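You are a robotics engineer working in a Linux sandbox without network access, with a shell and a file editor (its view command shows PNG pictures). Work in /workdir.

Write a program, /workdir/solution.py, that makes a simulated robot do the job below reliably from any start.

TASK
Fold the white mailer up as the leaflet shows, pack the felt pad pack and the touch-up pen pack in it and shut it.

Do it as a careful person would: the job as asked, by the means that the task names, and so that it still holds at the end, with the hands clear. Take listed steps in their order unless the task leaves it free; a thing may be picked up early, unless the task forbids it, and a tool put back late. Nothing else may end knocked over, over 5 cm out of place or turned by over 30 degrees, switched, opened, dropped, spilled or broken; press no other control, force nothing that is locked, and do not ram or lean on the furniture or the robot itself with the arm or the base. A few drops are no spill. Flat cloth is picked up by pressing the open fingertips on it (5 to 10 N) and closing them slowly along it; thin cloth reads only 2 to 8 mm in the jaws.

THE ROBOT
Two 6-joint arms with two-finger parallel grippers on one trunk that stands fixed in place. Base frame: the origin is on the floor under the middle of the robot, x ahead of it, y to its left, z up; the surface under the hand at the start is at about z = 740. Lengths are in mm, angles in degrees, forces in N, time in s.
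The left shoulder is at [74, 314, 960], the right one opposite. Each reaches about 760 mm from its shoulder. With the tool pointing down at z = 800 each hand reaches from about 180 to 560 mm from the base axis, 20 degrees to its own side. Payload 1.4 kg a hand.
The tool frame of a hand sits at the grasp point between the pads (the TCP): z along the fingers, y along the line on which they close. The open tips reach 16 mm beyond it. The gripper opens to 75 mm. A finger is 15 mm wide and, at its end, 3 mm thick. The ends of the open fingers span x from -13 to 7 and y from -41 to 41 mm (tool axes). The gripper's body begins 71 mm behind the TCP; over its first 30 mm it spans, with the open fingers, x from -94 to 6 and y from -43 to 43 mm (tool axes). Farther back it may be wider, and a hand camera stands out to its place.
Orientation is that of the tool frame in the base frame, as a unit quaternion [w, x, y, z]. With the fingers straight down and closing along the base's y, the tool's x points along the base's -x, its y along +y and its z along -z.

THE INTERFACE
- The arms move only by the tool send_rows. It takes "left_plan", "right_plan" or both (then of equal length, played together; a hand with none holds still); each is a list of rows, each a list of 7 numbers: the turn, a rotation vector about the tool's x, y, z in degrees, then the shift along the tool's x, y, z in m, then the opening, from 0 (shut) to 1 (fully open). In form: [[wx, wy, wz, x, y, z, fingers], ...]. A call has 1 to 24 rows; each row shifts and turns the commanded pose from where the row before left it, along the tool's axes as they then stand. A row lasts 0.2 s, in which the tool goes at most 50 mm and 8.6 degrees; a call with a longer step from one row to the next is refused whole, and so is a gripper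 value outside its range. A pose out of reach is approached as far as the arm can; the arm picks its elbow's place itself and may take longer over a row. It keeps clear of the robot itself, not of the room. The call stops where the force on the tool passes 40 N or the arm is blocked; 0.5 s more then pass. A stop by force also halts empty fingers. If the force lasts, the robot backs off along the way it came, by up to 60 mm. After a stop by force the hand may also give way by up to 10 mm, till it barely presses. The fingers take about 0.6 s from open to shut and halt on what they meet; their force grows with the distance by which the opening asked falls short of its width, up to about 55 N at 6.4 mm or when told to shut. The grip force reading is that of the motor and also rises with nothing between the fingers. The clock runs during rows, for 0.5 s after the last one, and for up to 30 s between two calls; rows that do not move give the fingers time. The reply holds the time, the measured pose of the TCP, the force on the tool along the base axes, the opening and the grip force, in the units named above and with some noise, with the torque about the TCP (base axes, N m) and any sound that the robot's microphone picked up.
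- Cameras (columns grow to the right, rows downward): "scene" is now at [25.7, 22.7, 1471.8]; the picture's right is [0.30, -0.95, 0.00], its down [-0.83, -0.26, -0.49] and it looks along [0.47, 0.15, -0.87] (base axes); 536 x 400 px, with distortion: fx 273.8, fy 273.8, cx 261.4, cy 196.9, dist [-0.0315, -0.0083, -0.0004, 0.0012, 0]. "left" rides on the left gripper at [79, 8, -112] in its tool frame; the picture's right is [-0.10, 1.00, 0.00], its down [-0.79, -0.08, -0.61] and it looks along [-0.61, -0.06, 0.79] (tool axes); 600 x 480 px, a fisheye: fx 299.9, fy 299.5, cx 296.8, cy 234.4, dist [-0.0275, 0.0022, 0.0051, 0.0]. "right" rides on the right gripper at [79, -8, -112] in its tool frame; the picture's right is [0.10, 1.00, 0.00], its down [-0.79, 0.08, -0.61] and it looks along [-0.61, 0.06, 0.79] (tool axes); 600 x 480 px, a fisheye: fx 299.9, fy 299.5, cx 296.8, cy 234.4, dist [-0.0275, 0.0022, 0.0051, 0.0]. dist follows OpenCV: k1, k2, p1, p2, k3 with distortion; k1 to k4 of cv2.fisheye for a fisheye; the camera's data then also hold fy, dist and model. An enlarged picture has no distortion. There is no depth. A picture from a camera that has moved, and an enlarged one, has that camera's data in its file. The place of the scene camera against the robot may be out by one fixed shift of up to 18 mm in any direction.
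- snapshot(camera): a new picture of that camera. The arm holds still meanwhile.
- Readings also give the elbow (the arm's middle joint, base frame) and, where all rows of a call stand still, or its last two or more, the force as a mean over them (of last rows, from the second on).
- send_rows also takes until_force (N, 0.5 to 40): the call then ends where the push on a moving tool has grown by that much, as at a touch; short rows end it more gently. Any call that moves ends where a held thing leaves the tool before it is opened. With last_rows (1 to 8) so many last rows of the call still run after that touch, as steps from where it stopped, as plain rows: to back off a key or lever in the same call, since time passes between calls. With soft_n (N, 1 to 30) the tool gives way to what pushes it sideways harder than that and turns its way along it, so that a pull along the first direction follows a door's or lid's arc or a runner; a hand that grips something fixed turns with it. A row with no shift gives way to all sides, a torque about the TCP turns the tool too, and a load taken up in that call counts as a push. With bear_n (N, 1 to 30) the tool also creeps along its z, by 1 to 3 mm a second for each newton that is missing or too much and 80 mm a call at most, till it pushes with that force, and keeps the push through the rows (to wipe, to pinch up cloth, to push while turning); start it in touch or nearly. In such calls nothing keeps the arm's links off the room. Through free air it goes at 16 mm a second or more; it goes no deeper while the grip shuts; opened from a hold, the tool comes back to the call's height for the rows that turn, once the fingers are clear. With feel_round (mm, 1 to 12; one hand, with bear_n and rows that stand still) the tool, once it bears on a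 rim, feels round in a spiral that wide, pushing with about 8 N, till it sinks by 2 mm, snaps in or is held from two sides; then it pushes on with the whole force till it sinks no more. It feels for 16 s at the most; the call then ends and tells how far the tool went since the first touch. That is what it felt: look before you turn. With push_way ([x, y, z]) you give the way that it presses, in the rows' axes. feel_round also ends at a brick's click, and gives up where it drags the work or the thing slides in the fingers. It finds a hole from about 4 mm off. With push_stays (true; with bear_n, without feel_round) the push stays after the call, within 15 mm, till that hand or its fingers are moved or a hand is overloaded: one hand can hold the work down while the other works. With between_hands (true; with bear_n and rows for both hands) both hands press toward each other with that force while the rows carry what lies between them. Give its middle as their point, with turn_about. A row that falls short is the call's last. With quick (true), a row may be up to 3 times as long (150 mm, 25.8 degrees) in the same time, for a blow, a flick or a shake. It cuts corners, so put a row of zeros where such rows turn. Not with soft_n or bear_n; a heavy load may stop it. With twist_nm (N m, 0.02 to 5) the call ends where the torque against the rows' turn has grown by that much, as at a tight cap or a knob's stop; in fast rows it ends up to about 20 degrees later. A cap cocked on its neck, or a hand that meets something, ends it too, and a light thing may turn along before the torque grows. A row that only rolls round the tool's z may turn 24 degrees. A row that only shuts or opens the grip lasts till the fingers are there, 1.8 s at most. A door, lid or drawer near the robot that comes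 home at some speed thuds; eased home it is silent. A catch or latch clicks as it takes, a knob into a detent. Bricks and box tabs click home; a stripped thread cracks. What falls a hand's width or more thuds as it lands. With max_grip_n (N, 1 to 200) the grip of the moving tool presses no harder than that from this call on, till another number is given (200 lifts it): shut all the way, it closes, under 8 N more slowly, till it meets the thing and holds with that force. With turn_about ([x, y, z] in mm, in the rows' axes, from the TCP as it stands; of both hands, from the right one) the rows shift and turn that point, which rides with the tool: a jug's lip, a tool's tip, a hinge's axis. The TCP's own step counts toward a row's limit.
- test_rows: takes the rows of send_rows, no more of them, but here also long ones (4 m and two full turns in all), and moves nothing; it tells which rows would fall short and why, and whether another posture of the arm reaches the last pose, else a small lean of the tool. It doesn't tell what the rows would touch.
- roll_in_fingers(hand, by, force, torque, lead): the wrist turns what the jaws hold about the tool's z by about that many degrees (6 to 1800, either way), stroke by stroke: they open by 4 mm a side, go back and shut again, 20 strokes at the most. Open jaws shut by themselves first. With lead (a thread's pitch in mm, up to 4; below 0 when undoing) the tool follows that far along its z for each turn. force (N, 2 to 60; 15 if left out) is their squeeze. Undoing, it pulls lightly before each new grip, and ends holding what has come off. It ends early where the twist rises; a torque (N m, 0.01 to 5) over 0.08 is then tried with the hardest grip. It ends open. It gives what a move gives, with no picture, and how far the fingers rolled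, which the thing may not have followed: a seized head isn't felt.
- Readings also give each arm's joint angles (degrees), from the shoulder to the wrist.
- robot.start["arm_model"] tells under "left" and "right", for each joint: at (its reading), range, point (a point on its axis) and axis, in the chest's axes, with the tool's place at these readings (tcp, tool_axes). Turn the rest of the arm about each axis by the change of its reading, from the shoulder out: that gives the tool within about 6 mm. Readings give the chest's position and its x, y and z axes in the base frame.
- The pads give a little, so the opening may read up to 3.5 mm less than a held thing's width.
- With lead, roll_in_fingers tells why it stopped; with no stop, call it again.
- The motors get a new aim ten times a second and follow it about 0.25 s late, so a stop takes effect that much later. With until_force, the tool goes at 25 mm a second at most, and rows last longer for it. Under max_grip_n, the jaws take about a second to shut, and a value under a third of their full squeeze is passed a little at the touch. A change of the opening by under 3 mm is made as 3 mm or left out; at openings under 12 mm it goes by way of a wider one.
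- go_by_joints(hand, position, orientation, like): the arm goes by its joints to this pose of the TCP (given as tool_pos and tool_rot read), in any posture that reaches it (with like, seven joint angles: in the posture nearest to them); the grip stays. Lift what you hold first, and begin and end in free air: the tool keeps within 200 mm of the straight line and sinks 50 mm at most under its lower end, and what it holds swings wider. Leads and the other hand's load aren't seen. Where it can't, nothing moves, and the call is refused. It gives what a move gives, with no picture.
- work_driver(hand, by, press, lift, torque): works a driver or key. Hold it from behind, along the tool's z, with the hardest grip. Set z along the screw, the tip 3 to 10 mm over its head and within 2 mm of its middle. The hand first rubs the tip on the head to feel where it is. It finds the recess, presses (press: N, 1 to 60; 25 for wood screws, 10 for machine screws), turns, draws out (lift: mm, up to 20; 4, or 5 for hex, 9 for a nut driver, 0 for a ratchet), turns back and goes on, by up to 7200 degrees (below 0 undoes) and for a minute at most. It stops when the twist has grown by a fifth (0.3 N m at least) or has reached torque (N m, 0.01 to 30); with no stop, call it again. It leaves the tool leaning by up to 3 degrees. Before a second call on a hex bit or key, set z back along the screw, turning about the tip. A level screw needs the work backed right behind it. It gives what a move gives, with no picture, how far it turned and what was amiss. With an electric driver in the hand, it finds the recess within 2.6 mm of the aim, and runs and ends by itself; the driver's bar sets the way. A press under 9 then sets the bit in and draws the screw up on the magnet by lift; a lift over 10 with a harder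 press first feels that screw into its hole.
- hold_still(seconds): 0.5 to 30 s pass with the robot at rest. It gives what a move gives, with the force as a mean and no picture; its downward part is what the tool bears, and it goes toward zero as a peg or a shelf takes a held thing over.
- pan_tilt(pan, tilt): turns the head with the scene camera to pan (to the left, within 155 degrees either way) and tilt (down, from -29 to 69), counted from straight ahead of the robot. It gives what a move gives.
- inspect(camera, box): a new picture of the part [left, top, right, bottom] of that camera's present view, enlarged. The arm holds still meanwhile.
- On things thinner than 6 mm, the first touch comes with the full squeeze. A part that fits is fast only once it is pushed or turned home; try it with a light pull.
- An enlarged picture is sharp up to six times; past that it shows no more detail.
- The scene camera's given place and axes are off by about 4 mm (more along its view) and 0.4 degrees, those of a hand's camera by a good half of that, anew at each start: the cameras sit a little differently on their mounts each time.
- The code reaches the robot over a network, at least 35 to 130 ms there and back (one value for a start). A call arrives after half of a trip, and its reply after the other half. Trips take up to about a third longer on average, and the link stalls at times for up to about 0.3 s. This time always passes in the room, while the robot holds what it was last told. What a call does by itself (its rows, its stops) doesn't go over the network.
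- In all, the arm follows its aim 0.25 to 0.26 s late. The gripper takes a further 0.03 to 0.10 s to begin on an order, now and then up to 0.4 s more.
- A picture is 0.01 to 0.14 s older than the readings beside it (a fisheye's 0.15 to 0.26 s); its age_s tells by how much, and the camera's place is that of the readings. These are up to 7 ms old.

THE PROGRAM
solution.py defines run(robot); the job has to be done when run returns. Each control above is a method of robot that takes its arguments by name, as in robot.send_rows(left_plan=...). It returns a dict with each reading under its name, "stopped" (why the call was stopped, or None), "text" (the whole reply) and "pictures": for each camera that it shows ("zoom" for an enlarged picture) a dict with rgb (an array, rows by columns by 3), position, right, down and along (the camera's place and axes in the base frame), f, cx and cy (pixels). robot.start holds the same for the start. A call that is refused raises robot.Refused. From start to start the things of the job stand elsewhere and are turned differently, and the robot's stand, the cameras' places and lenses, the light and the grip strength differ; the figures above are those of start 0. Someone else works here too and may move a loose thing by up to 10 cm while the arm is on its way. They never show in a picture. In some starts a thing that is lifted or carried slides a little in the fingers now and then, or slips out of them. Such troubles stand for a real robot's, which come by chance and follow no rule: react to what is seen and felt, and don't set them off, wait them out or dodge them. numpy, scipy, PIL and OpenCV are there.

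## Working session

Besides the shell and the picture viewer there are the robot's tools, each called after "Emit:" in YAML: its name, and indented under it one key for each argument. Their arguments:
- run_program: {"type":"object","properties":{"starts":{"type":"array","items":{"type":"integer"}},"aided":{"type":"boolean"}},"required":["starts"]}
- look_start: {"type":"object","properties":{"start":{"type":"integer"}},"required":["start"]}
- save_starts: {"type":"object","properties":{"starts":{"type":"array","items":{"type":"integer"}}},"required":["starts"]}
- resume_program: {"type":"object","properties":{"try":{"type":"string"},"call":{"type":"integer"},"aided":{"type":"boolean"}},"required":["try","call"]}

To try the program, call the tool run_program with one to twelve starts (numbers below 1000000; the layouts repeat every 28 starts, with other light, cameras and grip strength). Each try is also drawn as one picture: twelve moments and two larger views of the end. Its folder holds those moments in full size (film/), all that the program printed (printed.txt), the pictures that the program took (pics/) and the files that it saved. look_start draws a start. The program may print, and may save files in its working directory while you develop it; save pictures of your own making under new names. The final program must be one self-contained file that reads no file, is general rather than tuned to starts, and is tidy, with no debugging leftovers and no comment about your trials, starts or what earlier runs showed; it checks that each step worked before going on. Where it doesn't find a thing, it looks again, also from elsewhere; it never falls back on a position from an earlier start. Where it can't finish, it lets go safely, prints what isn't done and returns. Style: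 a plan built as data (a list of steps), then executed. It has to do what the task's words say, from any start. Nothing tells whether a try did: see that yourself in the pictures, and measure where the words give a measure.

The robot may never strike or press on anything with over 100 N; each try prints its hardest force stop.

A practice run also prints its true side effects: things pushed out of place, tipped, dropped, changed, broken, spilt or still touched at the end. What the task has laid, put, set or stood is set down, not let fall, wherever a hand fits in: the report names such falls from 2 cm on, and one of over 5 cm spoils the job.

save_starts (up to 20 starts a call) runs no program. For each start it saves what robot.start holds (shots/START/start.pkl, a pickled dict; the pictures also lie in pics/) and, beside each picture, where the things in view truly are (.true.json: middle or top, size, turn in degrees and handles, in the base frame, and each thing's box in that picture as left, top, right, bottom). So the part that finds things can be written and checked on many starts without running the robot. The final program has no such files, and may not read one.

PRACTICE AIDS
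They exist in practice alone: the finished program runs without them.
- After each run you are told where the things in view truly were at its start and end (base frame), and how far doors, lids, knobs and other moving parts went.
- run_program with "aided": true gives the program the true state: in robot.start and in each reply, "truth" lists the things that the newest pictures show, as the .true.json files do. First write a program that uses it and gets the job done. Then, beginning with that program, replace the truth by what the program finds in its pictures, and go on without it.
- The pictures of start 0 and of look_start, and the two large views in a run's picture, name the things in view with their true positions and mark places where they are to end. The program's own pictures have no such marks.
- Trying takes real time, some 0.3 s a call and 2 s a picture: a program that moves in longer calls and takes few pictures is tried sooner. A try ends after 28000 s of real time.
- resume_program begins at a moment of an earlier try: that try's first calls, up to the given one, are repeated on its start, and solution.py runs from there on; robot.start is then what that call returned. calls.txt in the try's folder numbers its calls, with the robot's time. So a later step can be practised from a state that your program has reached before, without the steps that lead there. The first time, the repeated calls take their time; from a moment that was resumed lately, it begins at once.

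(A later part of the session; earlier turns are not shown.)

```bash
cd /workdir/dev; cat flat.py dbg.py dry.py body.py scan.py util.py mont.py
```

```text
def fit_flat(pic, place, spread, reaches=(40, 25, 14, 8, 4, 3, 3)):
    """Fit the flat blank's outline. place(x) gives the camera's and the blank's pose."""
    blue = cv2.GaussianBlur(pic['rgb'][:, :, 2].astype('f4'), (0, 0), .7)
    dark = cv2.dilate(cv2.erode((pic['rgb'].max(2) < 85).astype('u1'), np.ones((7, 7))), np.ones((15, 15)))
    dark = dark.astype('f4')
    P, x = EDGE_POINT + [0, 0, CARD / 2], np.zeros(len(spread))
    for reach in reaches:
        C, T = place(x)
        uv = project(pic, C, at(T, P))
        n = unit(project(pic, C, at(T, P + np.cross([0, 0, 1], EDGE_NORMAL))) - uv)[:, ::-1] * [1, -1]
        n *= np.sign(((project(pic, C, at(T, P + EDGE_NORMAL)) - uv) * n).sum(1))[:, None]
        s = np.arange(-reach - 1, reach + 1.1, .5)
        profile = sample(blue, uv[:, None] + n[:, None] * s[:, None])
        drop, s = (profile[:, :-4] - profile[:, 4:]) * (profile[:, :-4] > 110), s[2:-2]
        k = np.clip(np.argmax(drop * np.exp(-.5 * (s / reach) ** 2), 1), 1, len(s) - 2)
        a, b, c = (drop[np.arange(len(k)), k + i] for i in (-1, 0, 1))
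        found = uv + n * (s[k] + .5 * np.clip(.5 * (a - c) / (a - 2 * b + c - 1e-6), -1, 1))[:, None]
        ok = (b > 20) & (uv > 4).all(1) & (uv < np.array(blue.shape[::-1]) - 4).all(1)
        ok &= (sample(dark, found) < .1) & (sample(dark, uv) < .1)

        def misfit(x):
            C, T = place(x)
            return np.r_[((project(pic, C, at(T, P[ok])) - found[ok]) * n[ok]).sum(1), x / spread * .3]
        fit = least_squares(misfit, x, loss='cauchy', f_scale=max(.4, reach / 6), max_nfev=8)
        x = fit.x
    good = (np.abs(fit.fun[:ok.sum()]) < 1).sum()
    return *place(x), good, good / max(ok.sum(), 1)


def finger_tips(pic, mount):
    """Pixels of the two open fingertips in a hand camera's picture, or None where they do not stand out."""
    found = []
    s = np.arange(-16, 16.01, .25)
    X, Y = np.meshgrid(s, s)
    for uv in project(pic, mount, TIP_MARKS):
        patch = sample(pic['rgb'].max(2).astype('f4'), np.stack([X, Y], -1) + uv)
        low, high = np.percentile(patch, (6, 65))
        labels = cv2.connectedComponents((patch < (low + high) / 2).astype('u1'))[1]
        finger = labels == np.bincount(labels[-1][labels[-1] > 0], minlength=2).argmax()
        end = finger & (Y < Y[finger].min() + 3)
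        if high - low < 60 or not 12 < end.sum() / 16 < 22:
            return None
        found.append(uv + [X[end].mean(), Y[end].mean()])
    return np.array(found)


TIP_MARKS = np.array([[5.2, -39.4, 14.3], [5.2, 39.4, 14.3]])


def fit_mount(pics, mount):
    """The hand camera's pose in the tool frame, from where it sees the fingertips."""
    tips = [t for t in (finger_tips(pic, mount) for pic in pics) if t is not None]
    if not tips:
        return mount
    tips, spread = np.median(tips, 0), np.array([2, 2, 2, .25, .25, .25])
    fit = least_squares(lambda x: np.r_[(project(pics[0], nudge(mount, x), TIP_MARKS) - tips).ravel() / .3,
                                        x / spread], np.zeros(6))
    return nudge(mount, fit.x)


import pickle, time, base64, zlib
np.set_printoptions(precision=1, suppress=True, linewidth=170)
NAMES={'front wall':'front','back wall':'back','lid':'lid','tuck flap':'tuck',**{s+a:s+b for s in('left ','right ') for a,b in(('front ear','front ear'),('back ear','back ear'),('lid wing','wing'),('outer wall','outer'),('wall top','top'),('inner wall','inner'))}}
def truth(r):
    return {NAMES.get(k,k):t for t in r.get('truth',[]) for k in[t['name'].replace('white mailer ','')]}
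def true_box(r,old=None):
    th=truth(r)
    if 'white mailer' not in th: return old
    m=th['white mailer']; nm={'front':(-51.5,0),'back':(51.5,0),'left outer':(0,93),'right outer':(0,-93)}
    A=[(v,th[k]['pivot'][:2]) for k,v in nm.items() if k in th]+[((0,0),m['centre'][:2])]
    x=least_squares(lambda x:np.r_[np.ravel([at(pose([x[0],x[1],0],rot([0,0,1],x[2])),[*a,0])[:2]-b for a,b in A]),x[2]-m['yaw']-90],[*m['centre'][:2],m['yaw']+90]).x
    return pose([*x[:2],741.4],rot([0,0,1],x[2]))
def zoom(rig,P,half):
    cam=rig.scene; u,v=project(cam,camera_pose(cam),np.array(P,float))
    return rig.call('inspect',camera='scene',box=[int(max(0,u-half)),int(max(0,v-half*.74)),int(min(536,u+half)),int(min(400,v+half*.74))])['pictures']['zoom']
def fine(r):
    th=truth(r); m=th.get('white mailer',{})
    return ' '.join(f"{''.join(w[0] for w in k.split()) if ' ' in k else k}={t['now']:.0f}" for k,t in sorted(th.items()) if 'now' in t and abs(t['now'])>1.5)+(f" @{m['centre'][0]:.0f},{m['centre'][1]:.0f},{m['centre'][2]:.0f} y{m['yaw']+90:.0f} t{m['tilt']}" if m else '')
def settle(rig):
    for _ in range(4):
        if all(np.abs(a.goal_q-a.q).max()<1.5 for a in rig.arms.values()): return
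        before=[a.q for a in rig.arms.values()]; rig.call('hold_still',seconds=.6)
        if all(np.abs(a.q-b).max()<.15 for a,b in zip(rig.arms.values(),before)): return
def sight(rig,a,B,first=False,wide=False,quiet=False):
    pic=rig.call('snapshot',camera=a.name)['pictures'][a.name]
    if first: a.mount=fit_mount([pic],a.mount)
    N=a.now; C,_,n,fr=fit_flat(pic,lambda x:(nudge(N,x)@a.mount,B),np.array([8,8,8,4,4,4.]),*([] if wide or first else [(8,4,3,3)]))
    if fr>.75 and n>60: a.learn(C)
    if not quiet: print('cal',a.name[0],n,round(fr,2),*gap(N,C@inv(a.mount)))
def calibrate(rig,B):
    L,R=rig.left,rig.right
    rig.move({a:[pose([250,a.side*420,950],DOWN)] for a in(L,R)},speed=45,spin=8)
    rig.call('pan_tilt',pan=0,tilt=60); rig.scene=rig.call('snapshot',camera='scene')['pictures']['scene']
    c=B[:3,3]
    for k,(dx,dy,dz,az,dip,roll) in enumerate([(-70,130,130,50,80,0),(-20,110,90,85,55,0),(-30,100,80,80,50,70),(-70,110,80,20,55,0),(-50,110,80,50,55,-60)]):
        rig.move({a:[pose(c+[dx,a.side*dy,dz],tool(-a.side*az,dip,-a.side*roll))] for a in(L,R)},speed=40,spin=8,rest=2); settle(rig)
        for a in(L,R): sight(rig,a,B,k==0,k<2,quiet=True)
def handzoom(rig,a,P,half=30):
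    pic=rig.scene_hands[a.name]; u,v=project(pic,a.mount,np.array(P,float))
    return rig.call('inspect',camera=a.name,box=[int(u-half),int(v-half*.8),int(u+half),int(v+half*.8)])['pictures']['zoom']
"""dry.py first last [x y yaw] [p:rows]: clearances along the plan, offline"""
import sys,pickle,inspect,numpy as np,cv2,body
src=''.join(open(f'/workdir/dev/{n}.py').read() for n in('geo','arm','flat','dbg'))
exec(src); exec(compile(open('/workdir/dev/ops.py').read(),'ops','exec'))
a=[v for v in sys.argv[1:] if ':' not in v]; first,last=int(a[0]),int(a[1]); cx,cy,yaw=map(float,a[2:5]) if len(a)>2 else(450,0,0)
want=[int(k) for v in sys.argv[1:] if v[:2]=='p:' for k in v[2:].split(',')]; LIM=([float(v[2:]) for v in sys.argv[1:] if v[:2]=='l:']+[6])[0]
class Robot: start=pickle.load(open('/workdir/shots/6/start.pkl','rb'))
job=Job(Robot); job.box=pose([cx,cy,741.4],rot(Z,yaw)); state={'tilt':0.}; queue=[]; row=0; step=-1; ims=[]
HAND='tip finger carriage body motor lug cam stalk'.split()
ROOM=[('chest',body.Hull(body.cube((-70,125),(-230,230),(860,915))),np.eye(4)),('plate',body.Hull(body.cube((-70,125),(-420,420),(880,905))),np.eye(4)),
      ('leaflet',body.Hull(np.array([(x,y,z) for y in(0,-420) for x,z in((0,0),(134,265),(193,0))],float)),pose([cx+90,cy-195,740]))]
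def note(self,paths,k,n):
    new={}
    for p in paths.values():
        if k<len(p) and isinstance(p[k],tuple): new.update(next((v for v in p[k] if isinstance(v,dict)),{}))
    old=dict(state); state.update(new)
    queue.extend({key:old.get(key,0)+(v-old.get(key,0))*t for key,v in state.items()} for t in np.arange(1,n+1)/n)
def play(self,plans,**kw):
    global row
    near={}; n=max(map(len,plans.values())); r0=row; margin=(99,'')
    for i in range(n):
        for a,p in plans.items(): a.goal_q,a.grip,a.push=p[i]; a.q=a.goal_q; a.reading=a.chain(a.q)[0]; a.width=a.grip
        st=dict(queue[min(i,len(queue)-1)]); row+=1
        if not first<=step<=last: continue
        B=job.box
        if st['tilt']: B=B@hinge(np.array([51.5,0,0]),Y,st['tilt']); st['back']=max(st['tilt'],st.get('back',0))
        ps={a:body.parts(a,a.goal_q,a.grip) for a in self.arms.values()}; d=body.vs_parts(*ps.values(),36); d={k:v-(8 if all(n.rstrip('+-') in HAND for n in k) else 28) for k,v in d.items()}
        d={('L'+k[0],'R'+k[1]):v for k,v in d.items()}
        for a in ps:
            if a not in plans and not any(queue[0].get(k)!=queue[-1].get(k) for k in queue[-1]): continue
            e={**body.vs_box(ps[a],B,st,LIM),**body.vs_table(ps[a]),**body.vs_parts([p for p in ps[a] if p[0]!='upper'],ROOM,20)}
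            d.update({(a.name[0].upper()+m,t):v for (m,t),v in e.items() if m[:3]!='tip' or v<-2.5})
            m=np.minimum(a.q-a.range[:,0],a.range[:,1]-a.q); margin=min(margin,(m.min(),f'{a.name[0]}J{m.argmin()+1}'))
        for k,v in d.items():
            if v<LIM and v<near.get(k,(99,))[0]: near[k]=(v,row)
        if row in want:
            it=body.scene(B,st,*ps.values()); ims.append(np.hstack([body.draw(it,az,el,job.box[:3,3]+[0,0,70],1.0,(500,380)) for az,el in((180,12),(180,90),(110,15))])); cv2.putText(ims[-1],str(row),(3,15),0,.5,0)
    queue.clear()
    best={}
    for (m,t),(v,r) in sorted(near.items(),key=lambda t:t[1]): best.setdefault((m[0],t.rstrip('+-')),f'{m}/{t}:{v:.0f}@{r}')
    if near or margin[0]<8: print(f'   line {[f.lineno for f in inspect.stack() if f.filename=="ops"][-1]} rows {r0+1}-{row}:',' '.join(list(best.values())[:5]),f'{margin[1]} margin {margin[0]:.0f}' if margin[0]<8 else '')
Rig.note,Rig.play=note,play; Rig.call=lambda *a,**k:{}
Job.log=Job.sight=Job.tipshot=lambda *a,**k:None
Job.look=lambda s:s.folds.update({k:v for k,v in state.items() if k!='tilt'})
job.rig.move({a:[pose([250,a.side*420,950],DOWN),job.way(a,[-60,230,130],tool(-60,55))] for a in job.rig.arms.values()})
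try:
    for step,(name,*args) in list(enumerate(PLAN))[:last+1]:
        if step>=first: print(step,name,args,'row',row)
        getattr(job,name)(*[job.rig.arms.get(a,a) for a in args])
except Trouble as e: print('TROUBLE',e,[f.lineno for f in inspect.trace() if f.filename=='ops'])
print('rows',row)
if ims: cv2.imwrite('/tmp/m.png',np.vstack(ims))
"""Offline design tool: convex parts of the arms, clearances, drawing."""
import numpy as np, cv2
from scipy.spatial import ConvexHull,cKDTree
from geo import *
def cube(x,y,z): return np.array(list(itertools.product(x,y,z)),float)
def cyl(a,b,r,n=10):
    a,b=np.array(a,float),np.array(b,float); d=unit(b-a); u=unit(np.cross(d,[.3,.5,.8])); v=np.cross(d,u)
    ring=np.array([u*np.cos(t)+v*np.sin(t) for t in np.arange(n)*2*np.pi/n])*r/np.cos(np.pi/n)**.5
    return np.r_[a+ring,b+ring]
class Hull:
    def __init__(s,V):
        h=ConvexHull(V); s.V=V; eq=np.unique(h.equations.round(4),axis=0); s.N,s.d=eq[:,:3],eq[:,3]
        s.faces=[]
        for n,d in zip(s.N,s.d):
            P=V[np.abs(V@n+d)<.05]
            if len(P)<3: continue
            c=P.mean(0); u=unit(P[0]-c); v=np.cross(n,u); s.faces.append((P[np.argsort(np.arctan2((P-c)@v,(P-c)@u))],n))
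        pts=[V]
        for P,n in s.faces:
            for a,b in zip(P,np.roll(P,-1,0)):
                k=int(np.linalg.norm(a-b)/6)+1; pts.append(a+(b-a)*np.arange(k)[:,None]/k)
        s.P=np.unique(np.concatenate(pts).round(1),axis=0); s.tree=cKDTree(s.P); s.c=V.mean(0); s.r=np.linalg.norm(V-s.c,axis=1).max()
    def sd(s,P): return (P@s.N.T+s.d).max(1)
def finger(sg):
    m=np.array([1,sg,1])
    a=np.array([[6,0,16],[-6,0,16],[6,3,16],[-6,3,16],[6,0,-20],[-30,0,-20],[6,10,-20],[-12,15,-20],[-30,5,-20]],float)
    b=np.array([[6,0,-20],[-30,0,-20],[6,10,-20],[-12,15,-20],[-30,5,-20],[6,0,-56],[6,22,-56],[-30,26,-56],[-86,0,-52],[-86,12,-56]],float)
    return Hull(a*m),Hull(b*m),Hull(cube((-90,6),(0,26),(-54,-71))*m)
FING={s:finger(s) for s in(1,-1)}
BODY=Hull(cube((-94,6),(-43,43),(-71,-90))); MOT=Hull(cyl((-44,0,-90),(-44,0,-195),29)); LUG=Hull(cube((-90,-70),(-14,14),(-88,-112)))
CAM={s:Hull(np.r_[(cube((-12,12),(-12,12),(-22,2))@rot([0,1,0],-38).T)+[79,8*s,-112]]) for s in(1,-1)}
STALK={s:Hull(cyl((-15,0,-122),(85,8*s,-122),6,4)) for s in(1,-1)}
M5=Hull(cyl((0,0,30),(0,0,97),30)); BR=Hull(cube((-30,70),(-32,32),(22,45))); J4=Hull(cube((40,100),(-34,34),(-30,40)))
_c={}
def bar(L,r):
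    k=(round(L),r)
    if k not in _c: _c[k]=Hull(cyl((0,0,0),(0,0,k[0]),r,8))
    return _c[k]
def frame(p,z,x=(.3,.5,.8)):
    z=unit(z); y=unit(np.cross(z,x)); return pose(p,np.c_[np.cross(y,z),y,z])
def parts(arm,q,w,chain=None):
    T,ax,pt=(chain or arm.true_chain)(q); s=arm.side; out=[]
    for sg in(1,-1):
        F=T@pose([0,sg*w/2,0])
        out+=[(n+'+-'[sg<0],h,F) for n,h in zip(('tip','finger','carriage'),FING[sg])]
    out+=[('body',BODY,T),('motor',MOT,T),('lug',LUG,T),('cam',CAM[s],T),('stalk',STALK[s],T)]
    W=at(T,[-44,0,-166]); F=frame(W,pt[4]-W,pt[3]-W)
    out+=[('m5',M5,F),('bracket',BR,F),('j4',J4,F)]
    d=pt[3]-pt[2]; d-=ax[2]*(d@ax[2]); up=unit(np.cross(ax[2],d)); up*=np.sign(up@(pt[2]-pt[1])); e=pt[3]-d+up*60
    for n,a,b,r in(('fore',pt[3],e,36),('upper',pt[2],pt[1],45)): out.append((n,bar(np.linalg.norm(b-a),r),frame(a,b-a)))
    return out
def slab(name):
    o=PANELS[name][3]; o=o.astype('f4')
    lo,hi=o.min(0),o.max(0); G=np.array([(x,y) for x in np.arange(lo[0]+1,hi[0],5) for y in np.arange(lo[1]+1,hi[1],5) if cv2.pointPolygonTest(o,(float(x),float(y)),False)>0]).reshape(-1,2)
    E=np.concatenate([a+(b-a)*np.arange(int(np.linalg.norm(a-b)/2)+1)[:,None]/(int(np.linalg.norm(a-b)/2)+1) for a,b in zip(o,np.roll(o,-1,0))])
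    P=np.r_[G,E]; return np.c_[P,np.zeros(len(P))],Hull(np.r_[np.c_[o,np.full(len(o),1.5)],np.c_[o,np.full(len(o),-1.5)]].astype(float))
SLAB={n:slab(n) for n in PANELS}
def vs_box(ps,B,folds,lim=25):
    out={}
    for n,T in panel_poses(B,folds).items():
        P,H=SLAB[n]; c=at(T,H.c)
        for m,h,F in ps:
            if np.linalg.norm(c-at(F,h.c))>H.r+h.r+lim: continue
            X=inv(F)@T; d=min(h.sd(at(X,P)).min()-1.5,H.sd(at(inv(X),h.P)).min())
            if d<lim: out[m,n]=d
    return out
def vs_parts(pa,pb,lim=40):
    out={}
    for m,h,F in pa:
        for n,g,G in pb:
            if np.linalg.norm(at(G,g.c)-at(F,h.c))>g.r+h.r+lim: continue
            X=inv(F)@G; d=min(h.sd(at(X,g.P)).min(),g.sd(at(inv(X),h.P)).min())
            if 0<d<lim: d=max(d,min(d*2.5,h.tree.query(at(X,g.P))[0].min()-4))
            if d<lim: out[m,n]=d
    return out
def vs_table(ps,lim=25):
    return {(m,'table'):d for m,h,F in ps for d in[at(F,h.V)[:,2].min()-740] if d<lim}
def worst(d,k=4): return ' '.join(f'{a}/{b}:{v:.0f}' for (a,b),v in sorted(d.items(),key=lambda t:t[1])[:k])
def draw(items,eye_az,eye_el,centre,scale=1.2,size=(520,420)):
    """items: (hull, pose, colour); z-buffered orthographic view"""
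    d=-np.array([np.cos(np.radians(eye_el))*np.cos(np.radians(eye_az)),np.cos(np.radians(eye_el))*np.sin(np.radians(eye_az)),np.sin(np.radians(eye_el))])
    r=unit(np.cross(d,[0,0,1])) if abs(eye_el)<89 else np.array([0,-1.,0]); dn=np.cross(d,r); M=np.array([r,dn,d])
    im=np.full((size[1],size[0],3),(150,185,215),'u1'); Z=np.full(im.shape[:2],1e9); X,Y=np.meshgrid(np.arange(size[0]),np.arange(size[1]))
    for h,T,col in items:
        for P,n in h.faces:
            n=M@T[:3,:3]@n
            if n[2]>-.02: continue
            Q=(at(T,P)-centre)@M.T*scale+[size[0]/2,size[1]/2,0]
            x0,y0=np.maximum(Q[:,:2].min(0).astype(int)-1,0); x1,y1=np.minimum(Q[:,:2].max(0).astype(int)+2,size)
            if x1<=x0 or y1<=y0: continue
            m=np.zeros((y1-y0,x1-x0),'u1'); U=(Q[:,:2]-[x0,y0]).round().astype('i4'); cv2.fillPoly(m,[U],1); cv2.polylines(m,[U],True,2)
            z=np.clip(Q[0,2]-(n[0]*(X[y0:y1,x0:x1]-Q[0,0])+n[1]*(Y[y0:y1,x0:x1]-Q[0,1]))/n[2],Q[:,2].min(),Q[:,2].max())
            ok=(m>0)&(z<Z[y0:y1,x0:x1]); Z[y0:y1,x0:x1][ok]=z[ok]
            c=np.array(col)*(.55+.45*abs(n@unit([.3,.6,.75]))); sub=im[y0:y1,x0:x1]; sub[ok]=c; sub[ok&(m==2)]=c*.6
    return im
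def scene(B,folds,*arms):
    it=[(SLAB[n][1],T,(255,255,255)) for n,T in panel_poses(B,folds).items()]
    for ps,col in zip(arms,((230,140,90),(90,110,230))): it+=[(h,F,col) for m,h,F in ps if m!='upper']
    return it
import sys,pickle,numpy as np,cv2,body
exec(''.join(open(f'/workdir/dev/{n}.py').read() for n in('geo','arm','flat','dbg','ops')))
class Robot: start=pickle.load(open('/workdir/shots/6/start.pkl','rb'))
job=Job(Robot); L,R=job.left,job.right
ROOM=[('chest',body.Hull(body.cube((-70,125),(-420,420),(870,915))),np.eye(4))]
POSES=[(430,0),(460,0),(430,70),(460,70)]
def ik(a,T):
    q0=np.array([0,45,100,0,60,0.])*[a.side,1,1,1,a.side,a.side]
    q=a.solve(job.way(a,[-60,230,130],tool(-60,55))[0],np.array([10,40,100,0,80,20.])*[a.side,1,1,1,1,a.side])[0]
    H=a.true_chain(q)[0]
    for t in(.25,.5,.75,1): q,miss=a.solve(blend(H,T,t),q)
    return q,miss
def test(point,Rt,spot=END,grip=0,folds={},arm=None,poses=POSES,other=None,tilt=0):
    a=arm or L; jm=99; d={}
    for c in poses:
        job.box=pose([*c,741.4]); q,miss=ik(a,job.way(a,np.array(point,float),Rt,np.array(spot,float))[0])
        m=np.minimum(q-a.range[:,0],a.range[:,1]-q); 
        if miss>1: return -1,'J%d'%(m.argmin()+1),{}
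        if m.min()<jm: jm,j=m.min(),m.argmin()+1
        ps=body.parts(a,q,grip)
        e={**body.vs_parts([p for p in ps if p[0]!='upper'],ROOM,30)}
        if c==poses[0]:
            e.update({k:v for k,v in {**body.vs_box(ps,job.box@hinge(np.array([51.5,0,0]),Y,tilt),folds),**body.vs_table(ps)}.items() if k[0][:3]!='tip' or v<-2.5})
            if other:
                b=job.other(a); qb,_=ik(b,job.way(b,np.array(other[0],float),other[1])[0]); e.update(body.vs_parts(ps,body.parts(b,qb,0),25))
        for k,v in e.items(): d[k]=min(v,d.get(k,99))
    return jm,'J%d'%j,d
def line(tag,r): print(tag,f'{r[1]}:{r[0]:.0f}',body.worst(r[2],3))
LEAF=body.Hull(np.array([(x,y,z) for y in(0,-420) for x,z in((0,0),(134,265),(193,0))],float))
POSES=[(430,75),(450,20)]
def grid(tag,point,arm,folds,azs,dips,rolls,ignore=(),**kw):
    """table: for each dip (rows) and az (columns) the best roll and its smallest clearance"""
    print(tag,'az',list(azs))
    for dip in dips:
        row=[]
        for az in azs:
            cells=[]
            for roll in rolls:
                jm,j,d=test(point,tool(az,dip,roll),arm=arm,folds=folds,**kw)
                d={k:v for k,v in d.items() if not(k[0][:3]=='tip' and k[1] in ignore)}
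                k=min(d,key=d.get) if d else('','-'); c=min(d.get(k,25),25)
                cells.append((min(c,jm) if jm>0 else -99,f"r{roll}:{j+'='+str(round(jm)) if jm<c else k[0][:3]+'/'+''.join(w[0] for w in k[1].split())+'='+str(round(c))}"))
            row.append(f'{max(cells)[1]:17s}' if max(cells)[0]>-99 else ' '*17)
        print(f' {dip:2d}',' '.join(row))
import numpy as np, cv2, json
def load(f):
    c=json.load(open(f[:-4]+'.json')); c={k:(np.array(v) if isinstance(v,list) else v) for k,v in c.items()}
    c['rgb']=cv2.imread(f)[:,:,::-1].copy(); return c
def proj(c,P):
    P=np.asarray(P,float)-c['position']; z=P@c['along']; x=P@c['right']/z; y=P@c['down']/z
    if c.get('model')=='fisheye':
        X=P@c['right'];Y=P@c['down'];r=np.hypot(X,Y)+1e-9; t=np.arctan2(r,z); k=c['dist']
        td=t*(1+k[0]*t**2+k[1]*t**4+k[2]*t**6+k[3]*t**8); x=X/r*td; y=Y/r*td
    elif c.get('model')=='radial':
        k1,k2,p1,p2,k3=c['dist']; r2=x*x+y*y; g=1+k1*r2+k2*r2**2+k3*r2**3
        x,y=x*g+2*p1*x*y+p2*(r2+2*x*x),y*g+p1*(r2+2*y*y)+2*p2*x*y
    return np.stack([x*c['f']+c['cx'],y*c.get('fy',c['f'])+c['cy']],-1)
def rect(c,o,ex,ey,xr,yr,s):
    X,Y=np.meshgrid(np.arange(xr[0]*s,xr[1]*s)/s,np.arange(yr[1]*s,yr[0]*s,-1)/s)
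    uv=proj(c,np.array(o)+X[...,None]*ex+Y[...,None]*ey).astype(np.float32)
    return cv2.remap(c['rgb'],uv[...,0],uv[...,1],cv2.INTER_CUBIC)
def grid(im,xr,yr,s,step=10):
    im=im.copy(); ov=im.copy()
    for x in range(int(np.ceil(xr[0]/step))*step,xr[1],step):
        u=int((x-xr[0])*s); cv2.line(ov,(u,0),(u,im.shape[0]),(255,0,0) if x%50==0 else (0,120,255),1)
        if x%(2*step)==0: cv2.putText(im,str(x),(u+1,10),0,.35,(255,255,0),1);cv2.putText(ov,str(x),(u+1,10),0,.35,(255,255,0),1)
    for y in range(int(np.ceil(yr[0]/step))*step,yr[1],step):
        v=int((yr[1]-y)*s); cv2.line(ov,(0,v),(im.shape[1],v),(255,0,0) if y%50==0 else (0,120,255),1)
        if y%(2*step)==0: cv2.putText(im,str(y),(0,v-1),0,.35,(255,255,0),1);cv2.putText(ov,str(y),(0,v-1),0,.35,(255,255,0),1)
    return cv2.addWeighted(im,.65,ov,.35,0)
def save(im,f='/tmp/m.png'): cv2.imwrite(f,im[:,:,::-1])
import sys,glob
from PIL import Image, ImageDraw
def mont(files,cols=3,out='/tmp/m.png',scale=1.0):
    ims=[Image.open(f).convert('RGB') for f in files]
    w=int(max(i.width for i in ims)*scale); h=int(max(i.height for i in ims)*scale)
    W=Image.new('RGB',(w*min(cols,len(ims)),h*((len(ims)+cols-1)//cols)))
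    for k,(im,f) in enumerate(zip(ims,files)):
        im=im.resize((int(im.width*scale),int(im.height*scale)),Image.LANCZOS)
        ImageDraw.Draw(im).text((3,3),f.split('/')[-1],fill=(255,0,0)); W.paste(im,((k%cols)*w,(k//cols)*h))
    W.save(out)
if __name__=='__main__':
    mont(sys.argv[3:],int(sys.argv[1]),scale=float(sys.argv[2]))
```

Emit:
resume_program:
  try: "039_start6"
  call: 30
  aided: true

```text
start 6: the program ran to its end; ended at 248 s after 69 calls; force stops 0; side effects: ck box left side is still touched; picture: runs/040_start6/film.png
truly, at the start (base frame, mm): white mailer middle [450.0, -18.0, 741.0], turned -83.0 degrees; felt pad pack middle [523.0, -311.0, 748.0], turned -80.0 degrees; white mailer inside top [454.0, -18.0, 743.0], turned -83.0 degrees; touch-up pen pack middle [541.0, 303.0, 748.0], turned -81.0 degrees; white mailer right front ear middle [385.0, -139.0, 741.0], turned to -0.0 degrees (shut 90.0, open 0.0); white mailer front wall middle [370.0, -28.0, 741.0], turned to 0.0 degrees (shut 90.0, open 0.0); white mailer right outer wall middle [464.0, -140.0, 741.0], turned to -0.0 degrees (shut 90.0, open 0.0); white mailer right wall top middle [468.0, -172.0, 741.0], turned to -0.0 degrees (shut 90.0, open 0.0); white mailer right inner wall middle [472.0, -203.0, 741.0], turned to -0.0 degrees (shut 90.0, open 0.0); white mailer left front ear middle [359.0, 84.0, 741.0], turned to -0.0 degrees (shut 90.0, open 0.0); white mailer right back ear middle [542.0, -121.0, 741.0], turned to 0.0 degrees (shut 90.0, open 0.0); white mailer back wall middle [530.0, -9.0, 741.0], turned to -0.0 degrees (shut 90.0, open 0.0); white mailer left outer wall middle [436.0, 103.0, 741.0], turned to -0.0 degrees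 (shut 90.0, open 0.0); white mailer left wall top middle [432.0, 135.0, 741.0], turned to -0.0 degrees (shut 90.0, open 0.0); white mailer left back ear middle [516.0, 102.0, 741.0], turned to 0.0 degrees (shut 90.0, open 0.0); white mailer right lid wing middle [621.0, -102.0, 741.0], turned to 0.0 degrees (shut 90.0, open 0.0)
truly, at the end (base frame, mm): white mailer middle [459.0, -32.0, 741.0], turned -84.0 degrees; felt pad pack middle [523.0, -311.0, 748.0], turned -80.0 degrees; white mailer inside top [463.0, -31.0, 743.0], turned -84.0 degrees; white mailer left outer wall middle [445.0, 90.0, 741.0], turned to -0.0 degrees (shut 90.0, open 0.0); white mailer left wall top middle [442.0, 122.0, 742.0], turned to 1.1 degrees (shut 90.0, open 0.0); white mailer left front ear middle [412.0, 59.0, 773.0], turned to 75.0 degrees (shut 90.0, open 0.0); white mailer left inner wall middle [438.0, 154.0, 743.0], turned to 0.8 degrees (shut 90.0, open 0.0); white mailer left back ear middle [484.0, 67.0, 773.0], turned to 76.0 degrees (shut 90.0, open 0.0); white mailer right front ear middle [433.0, -129.0, 773.0], turned to 79.2 degrees (shut 90.0, open 0.0); white mailer right back ear middle [505.0, -123.0, 773.0], turned to 75.0 degrees (shut 90.0, open 0.0); white mailer right wall top middle [476.0, -186.0, 742.0], turned to 1.0 degrees (shut 90.0, open 0.0); white mailer right outer wall middle [473.0, -153.0, 742.0], turned to 0.1 degrees (shut 90.0, open 0.0); white mailer right inner wall middle [480.0, -217.0, 742.0], turned to -0.0 degrees (shut 90.0, open 0.0); white mailer right lid wing middle [545.0, -126.0, 847.0], turned to 0.2 degrees (shut 90.0, open 0.0); white mailer left lid wing middle [517.0, 78.0, 848.0], turned to 14.1 degrees (shut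 90.0, open 0.0); white mailer front wall middle [401.0, -38.0, 769.0], turned to 76.8 degrees (shut 90.0, open 0.0)
truly, parts that move: white mailer right front ear turns from 90 (shut) to 0 (open) degrees: -0 at the start, -17 to 150.5 on the way, 79.2 at the end; white mailer front wall turns from 90 (shut) to 0 (open) degrees: 0 at the start, 0 to 142.4 on the way, 76.8 at the end; white mailer right outer wall turns from 90 (shut) to 0 (open) degrees: -0 at the start, -0 to 1.1 on the way, 0.1 at the end; white mailer right wall top turns from 90 (shut) to 0 (open) degrees: -0 at the start, -0 to 1.1 on the way, 1 at the end; white mailer right inner wall turns from 90 (shut) to 0 (open) degrees: -0 at the start, -0 to -0 on the way, -0 at the end; white mailer left front ear turns from 90 (shut) to 0 (open) degrees: -0 at the start, -17 to 142.5 on the way, 75 at the end; white mailer right back ear turns from 90 (shut) to 0 (open) degrees: 0 at the start, -25.5 to 143.3 on the way, 75 at the end; white mailer back wall turns from 90 (shut) to 0 (open) degrees: -0 at the start, -0 to 146.9 on the way, 77.9 at the end
6  28.9]F[-3. -1. 10.]
  look [460.  -21.8] front=85 back=23 lfe=-6 rfe=-6
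== 2 fold_back [] call 50
  56 under: back=24 front=85 rfe=-6 @460,-22,741 y8 t0 | l[167.2  98.1  11.2]F[-4.  1.  3.] r[ -9.7 -47.1   1.3]F[ 0. -1. 17.]
  58 back: back=77 front=85 lw=20 lid=6 rfe=-6 @462,-22,741 y7 t0 | l[ 73.5 100.9 115.7]F[ 3.  2. -2.] r[ -9.4 -47.5   1.2]F[ 1. -2. 18.]
  62 again: back=31 front=85 lw=11 rfe=-6 @462,-28,742 y4 t0 | l[178.8  68.2  26.7]F[-1.  0.  1.] r[  -1.3 -143.3   -1. ]F[ 2. -0. 18.]
  64 back: back=86 lw=10 lid=6 rfe=-6 @459,-28,742 y5 t0 | l[ 62.5  69.7 118.5]F[ 1.  1. -1.] r[  -1.7 -142.9   -1. ]F[ 1. -1. 18.]
  66 back: back=139 lbe=-5 lfe=-6 lw=9 rbe=-6 rfe=-6 @459,-28,741 y5 t0 | l[16.5 64.1 37.7]F[2. 2. 7.] r[  -1.7 -142.9   -1. ]F[ 1. -1. 17.]
  67 back: back=142 lbe=-10 lfe=-6 lw=9 rbe=-10 rfe=-6 @459,-28,741 y5 t0 | l[14.2 64.7 34.5]F[ 4. -0.  9.] r[  -1.7 -142.9   -1. ]F[ 2.  0. 18.]
  68 back: back=147 lbe=-26 lfe=-6 lw=9 rbe=-26 rfe=-6 @459,-28,741 y5 t0 | l[11.1 65.3 31.1]F[ 2. -1.  7.] r[  -1.9 -142.9   -1. ]F[ 2. -0. 18.]
  look [457.9 -28. ] front=85 back=87 lfe=-6 lbe=-12 lw=9 rfe=-6 rbe=-12
== 3 fold_ears ['left'] call 73
  77 ear: back=78 lbe=146 lfe=-6 lw=20 rbe=-12 rfe=-6 @457,-32,741 y6 t0 | l[33.7 57.8 15.6]F[-1.  0.  1.] r[   5.5 -139.1   -0.8]F[ 1. -4. 20.]
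  78 off: lbe=76 lfe=-6 lw=20 rbe=-12 rfe=-6 @457,-32,741 y6 t0 | l[ -4.8 131.8  58.3]F[ 2. -0. -1.] r[   5.5 -139.    -0.8]F[ 2. -4. 20.]
  81 ear: back=78 front=76 lbe=76 lfe=142 rbe=-12 rfe=-6 @457,-32,741 y6 t0 | l[-32.2  58.3  15.6]F[-1.  1.  0.] r[   5.4 -139.    -0.9]F[ 2. -4. 18.]
  82 off: lbe=76 lfe=75 lw=20 rbe=-12 rfe=-6 @457,-32,741 y6 t0 | l[  5.1 130.7  58.4]F[ 2. -1. -2.] r[   5.4 -139.    -0.9]F[ 1. -3. 18.]
  look [457.  -31.7] front=85 back=87 lfe=75 lbe=76 lw=20 rfe=-6 rbe=-12
== 4 fold_ears ['right'] call 85
  91 ear: back=78 lbe=76 lfe=75 rbe=143 rfe=-6 @457,-32,741 y6 t0 | l[ -1.8 122.6   2.6]F[-1.  1. 14.] r[ 34.5 -60.   18.7]F[-2. -0.  2.]
  92 off: lbe=76 lfe=75 lw=14 rbe=75 rfe=-6 @457,-32,741 y6 t0 | l[ -1.8 122.5   2.6]F[-1.  1. 14.] r[  -4.3 -132.5   60.1]F[ 1.  1. -0.]
  95 ear: back=78 front=77 lbe=76 lfe=75 rbe=75 rfe=150 @459,-32,742 y6 t0 | l[ -1.4 122.3   2.6]F[-3.  1. 14.] r[-32.3 -60.1  16. ]F[ 2. -1. -0.]
  96 off: lbe=76 lfe=75 lw=14 rbe=75 rfe=79 @459,-32,741 y6 t0 | l[ -1.4 122.3   2.6]F[-2.  1. 14.] r[   6.1 -131.6   60.1]F[ 1.  1. -0.]
  look [458.7 -31.7] front=85 back=87 lfe=75 lbe=76 lw=14 rfe=79 rbe=75
== end call 99
```

```bash
cd /workdir/runs/040_start6; head -20 printed.txt; ls pics | tail -12; ls film
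```

```text
== 1 fold_front ['right'] call 30
  31 pinch: back=54 front=6 @473,-17,784 y7 t54 | l[89.7 -8.7 -3.5]F[-2.  3. 25.] r[-25.9 -50.1 118.5]F[ 1.  5. -0.]
  35 down: back=24 front=56 @456,-21,743 y7 t2 | l[ 70.3 110.4 109.4]F[2. 0. 0.] r[-67.5 -49.7  37. ]F[ 0. -0.  3.]
  36 up: back=24 front=104 @457,-21,742 y7 t0 | l[ 70.3 110.4 109.4]F[1. 0. 0.] r[-36.3 -49.9  39. ]F[-1. -0.  7.]
  look [457.2 -20.6] front=104 back=24
  42 open: back=23 front=94 @460,-22,741 y8 t0 | l[17.6 51.5 -1.2]F[-2.  3. 24.] r[-23.6 -52.8  47.2]F[0. 0. 1.]
  43 front: back=23 front=126 @460,-22,741 y8 t0 | l[17.9 51.5 -1.4]F[-3.  4. 26.] r[ -1.7 -51.7  37.9]F[-4. -2.  3.]
  45 front: back=23 front=140 lfe=-12 rfe=-12 @460,-22,741 y8 t0 | l[17.9 51.5 -1.4]F[-4.  4. 26.] r[  5.7 -51.7  29.7]F[-3. -2. 12.]
  46 front: back=23 front=142 lfe=-17 rfe=-17 @460,-22,741 y8 t0 | l[18.  51.4 -1.4]F[-1.  3. 24.] r[  6.5 -51.6  28.9]F[-3. -1. 10.]
  look [460.  -21.8] front=85 back=23 lfe=-6 rfe=-6
== 2 fold_back [] call 50
  56 under: back=24 front=85 rfe=-6 @460,-22,741 y8 t0 | l[167.2  98.1  11.2]F[-4.  1.  3.] r[ -9.7 -47.1   1.3]F[ 0. -1. 17.]
  58 back: back=77 front=85 lw=20 lid=6 rfe=-6 @462,-22,741 y7 t0 | l[ 73.5 100.9 115.7]F[ 3.  2. -2.] r[ -9.4 -47.5   1.2]F[ 1. -2. 18.]
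  62 again: back=31 front=85 lw=11 rfe=-6 @462,-28,742 y4 t0 | l[178.8  68.2  26.7]F[-1.  0.  1.] r[  -1.3 -143.3   -1. ]F[ 2. -0. 18.]
  64 back: back=86 lw=10 lid=6 rfe=-6 @459,-28,742 y5 t0 | l[ 62.5  69.7 118.5]F[ 1.  1. -1.] r[  -1.7 -142.9   -1. ]F[ 1. -1. 18.]
  66 back: back=139 lbe=-5 lfe=-6 lw=9 rbe=-6 rfe=-6 @459,-28,741 y5 t0 | l[16.5 64.1 37.7]F[2. 2. 7.] r[  -1.7 -142.9   -1. ]F[ 1. -1. 17.]
  67 back: back=142 lbe=-10 lfe=-6 lw=9 rbe=-10 rfe=-6 @459,-28,741 y5 t0 | l[14.2 64.7 34.5]F[ 4. -0.  9.] r[  -1.7 -142.9   -1. ]F[ 2.  0. 18.]
  68 back: back=147 lbe=-26 lfe=-6 lw=9 rbe=-26 rfe=-6 @459,-28,741 y5 t0 | l[11.1 65.3 31.1]F[ 2. -1.  7.] r[  -1.9 -142.9   -1. ]F[ 2. -0. 18.]
  look [457.9 -28. ] front=85 back=87 lfe=-6 lbe=-12 lw=9 rfe=-6 rbe=-12
== 3 fold_ears ['left'] call 73
110_zoom.json
110_zoom.png
117_zoom.json
117_zoom.png
122_zoom.json
122_zoom.png
124_zoom.json
124_zoom.png
125_zoom.json
125_zoom.png
126_zoom.json
126_zoom.png
00_19s.png
01_32s.png
02_45s.png
03_56s.png
04_69s.png
05_110s.png
06_124s.png
07_140s.png
08_180s.png
09_203s.png
10_231s.png
11_248s.png
```

View /workdir/runs/040_start6/film.png

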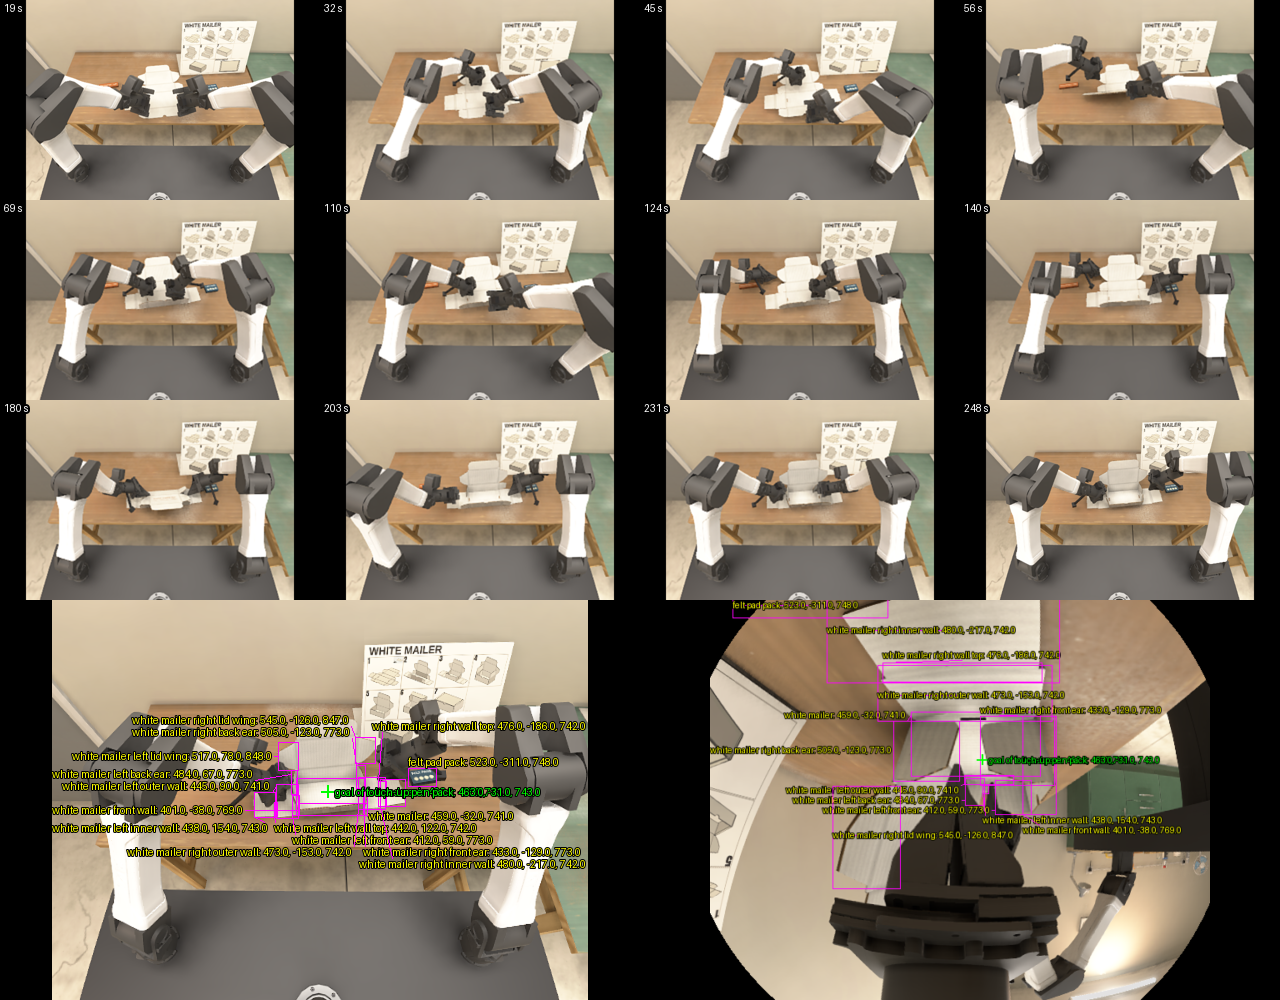

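```bash
cd /workdir/runs/040_start6/pics; python3 ../../../dev/mont.py 2 0.9 122_zoom.png 124_zoom.png 125_zoom.png 126_zoom.png
```

```text
(no output)
```

View /tmp/m.png

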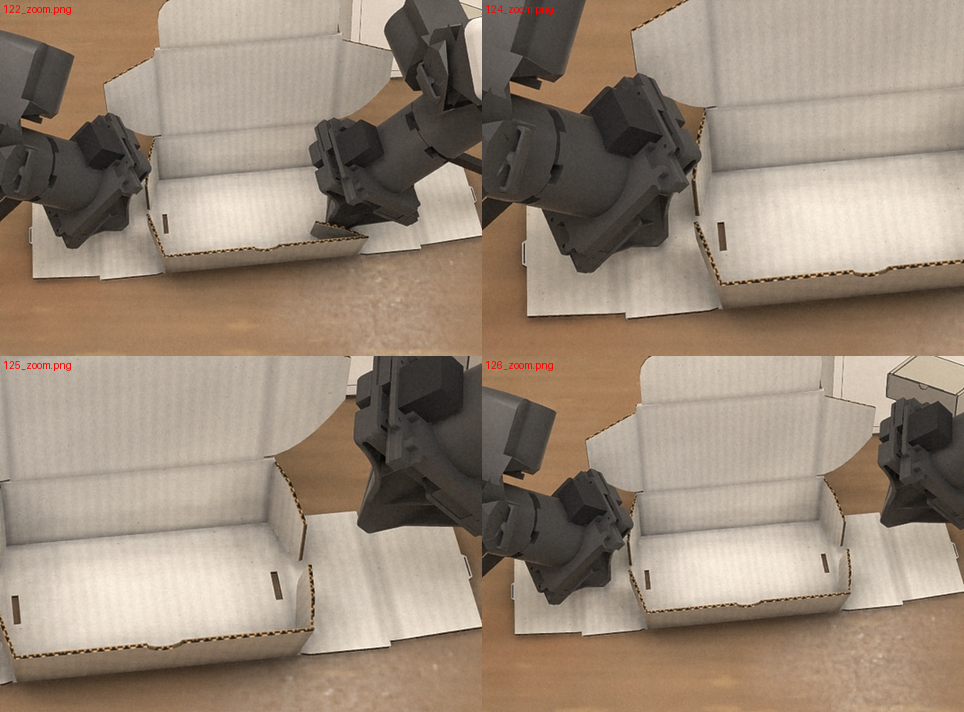

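```bash
cd /workdir; ls -t old | head -20; grep -l "inner" old/*.py | head; ls runs | tail -22 | tr '\n' ' '
```

```text
dev1
f5.py
f4.py
f3.py
f2.py
handview.py
f1.py
e13.py
e16.py
e15.py
e14.py
e12.py
e11.py
e10.py
e9.py
e8.py
cal7.py
cal6.py
cal5.py
cal4.py
old/cal1.py
old/f4.py
old/f5.py
019_start6 020_start6 021_start6 022_start6 023_start6 024_start6 025_start6 026_start6 027_start6 028_start6 029_start6 030_start6 031_start6 032_start6 033_start6 034_start6 035_start6 036_start6 037_start6 038_start6 039_start6 040_start6 
```

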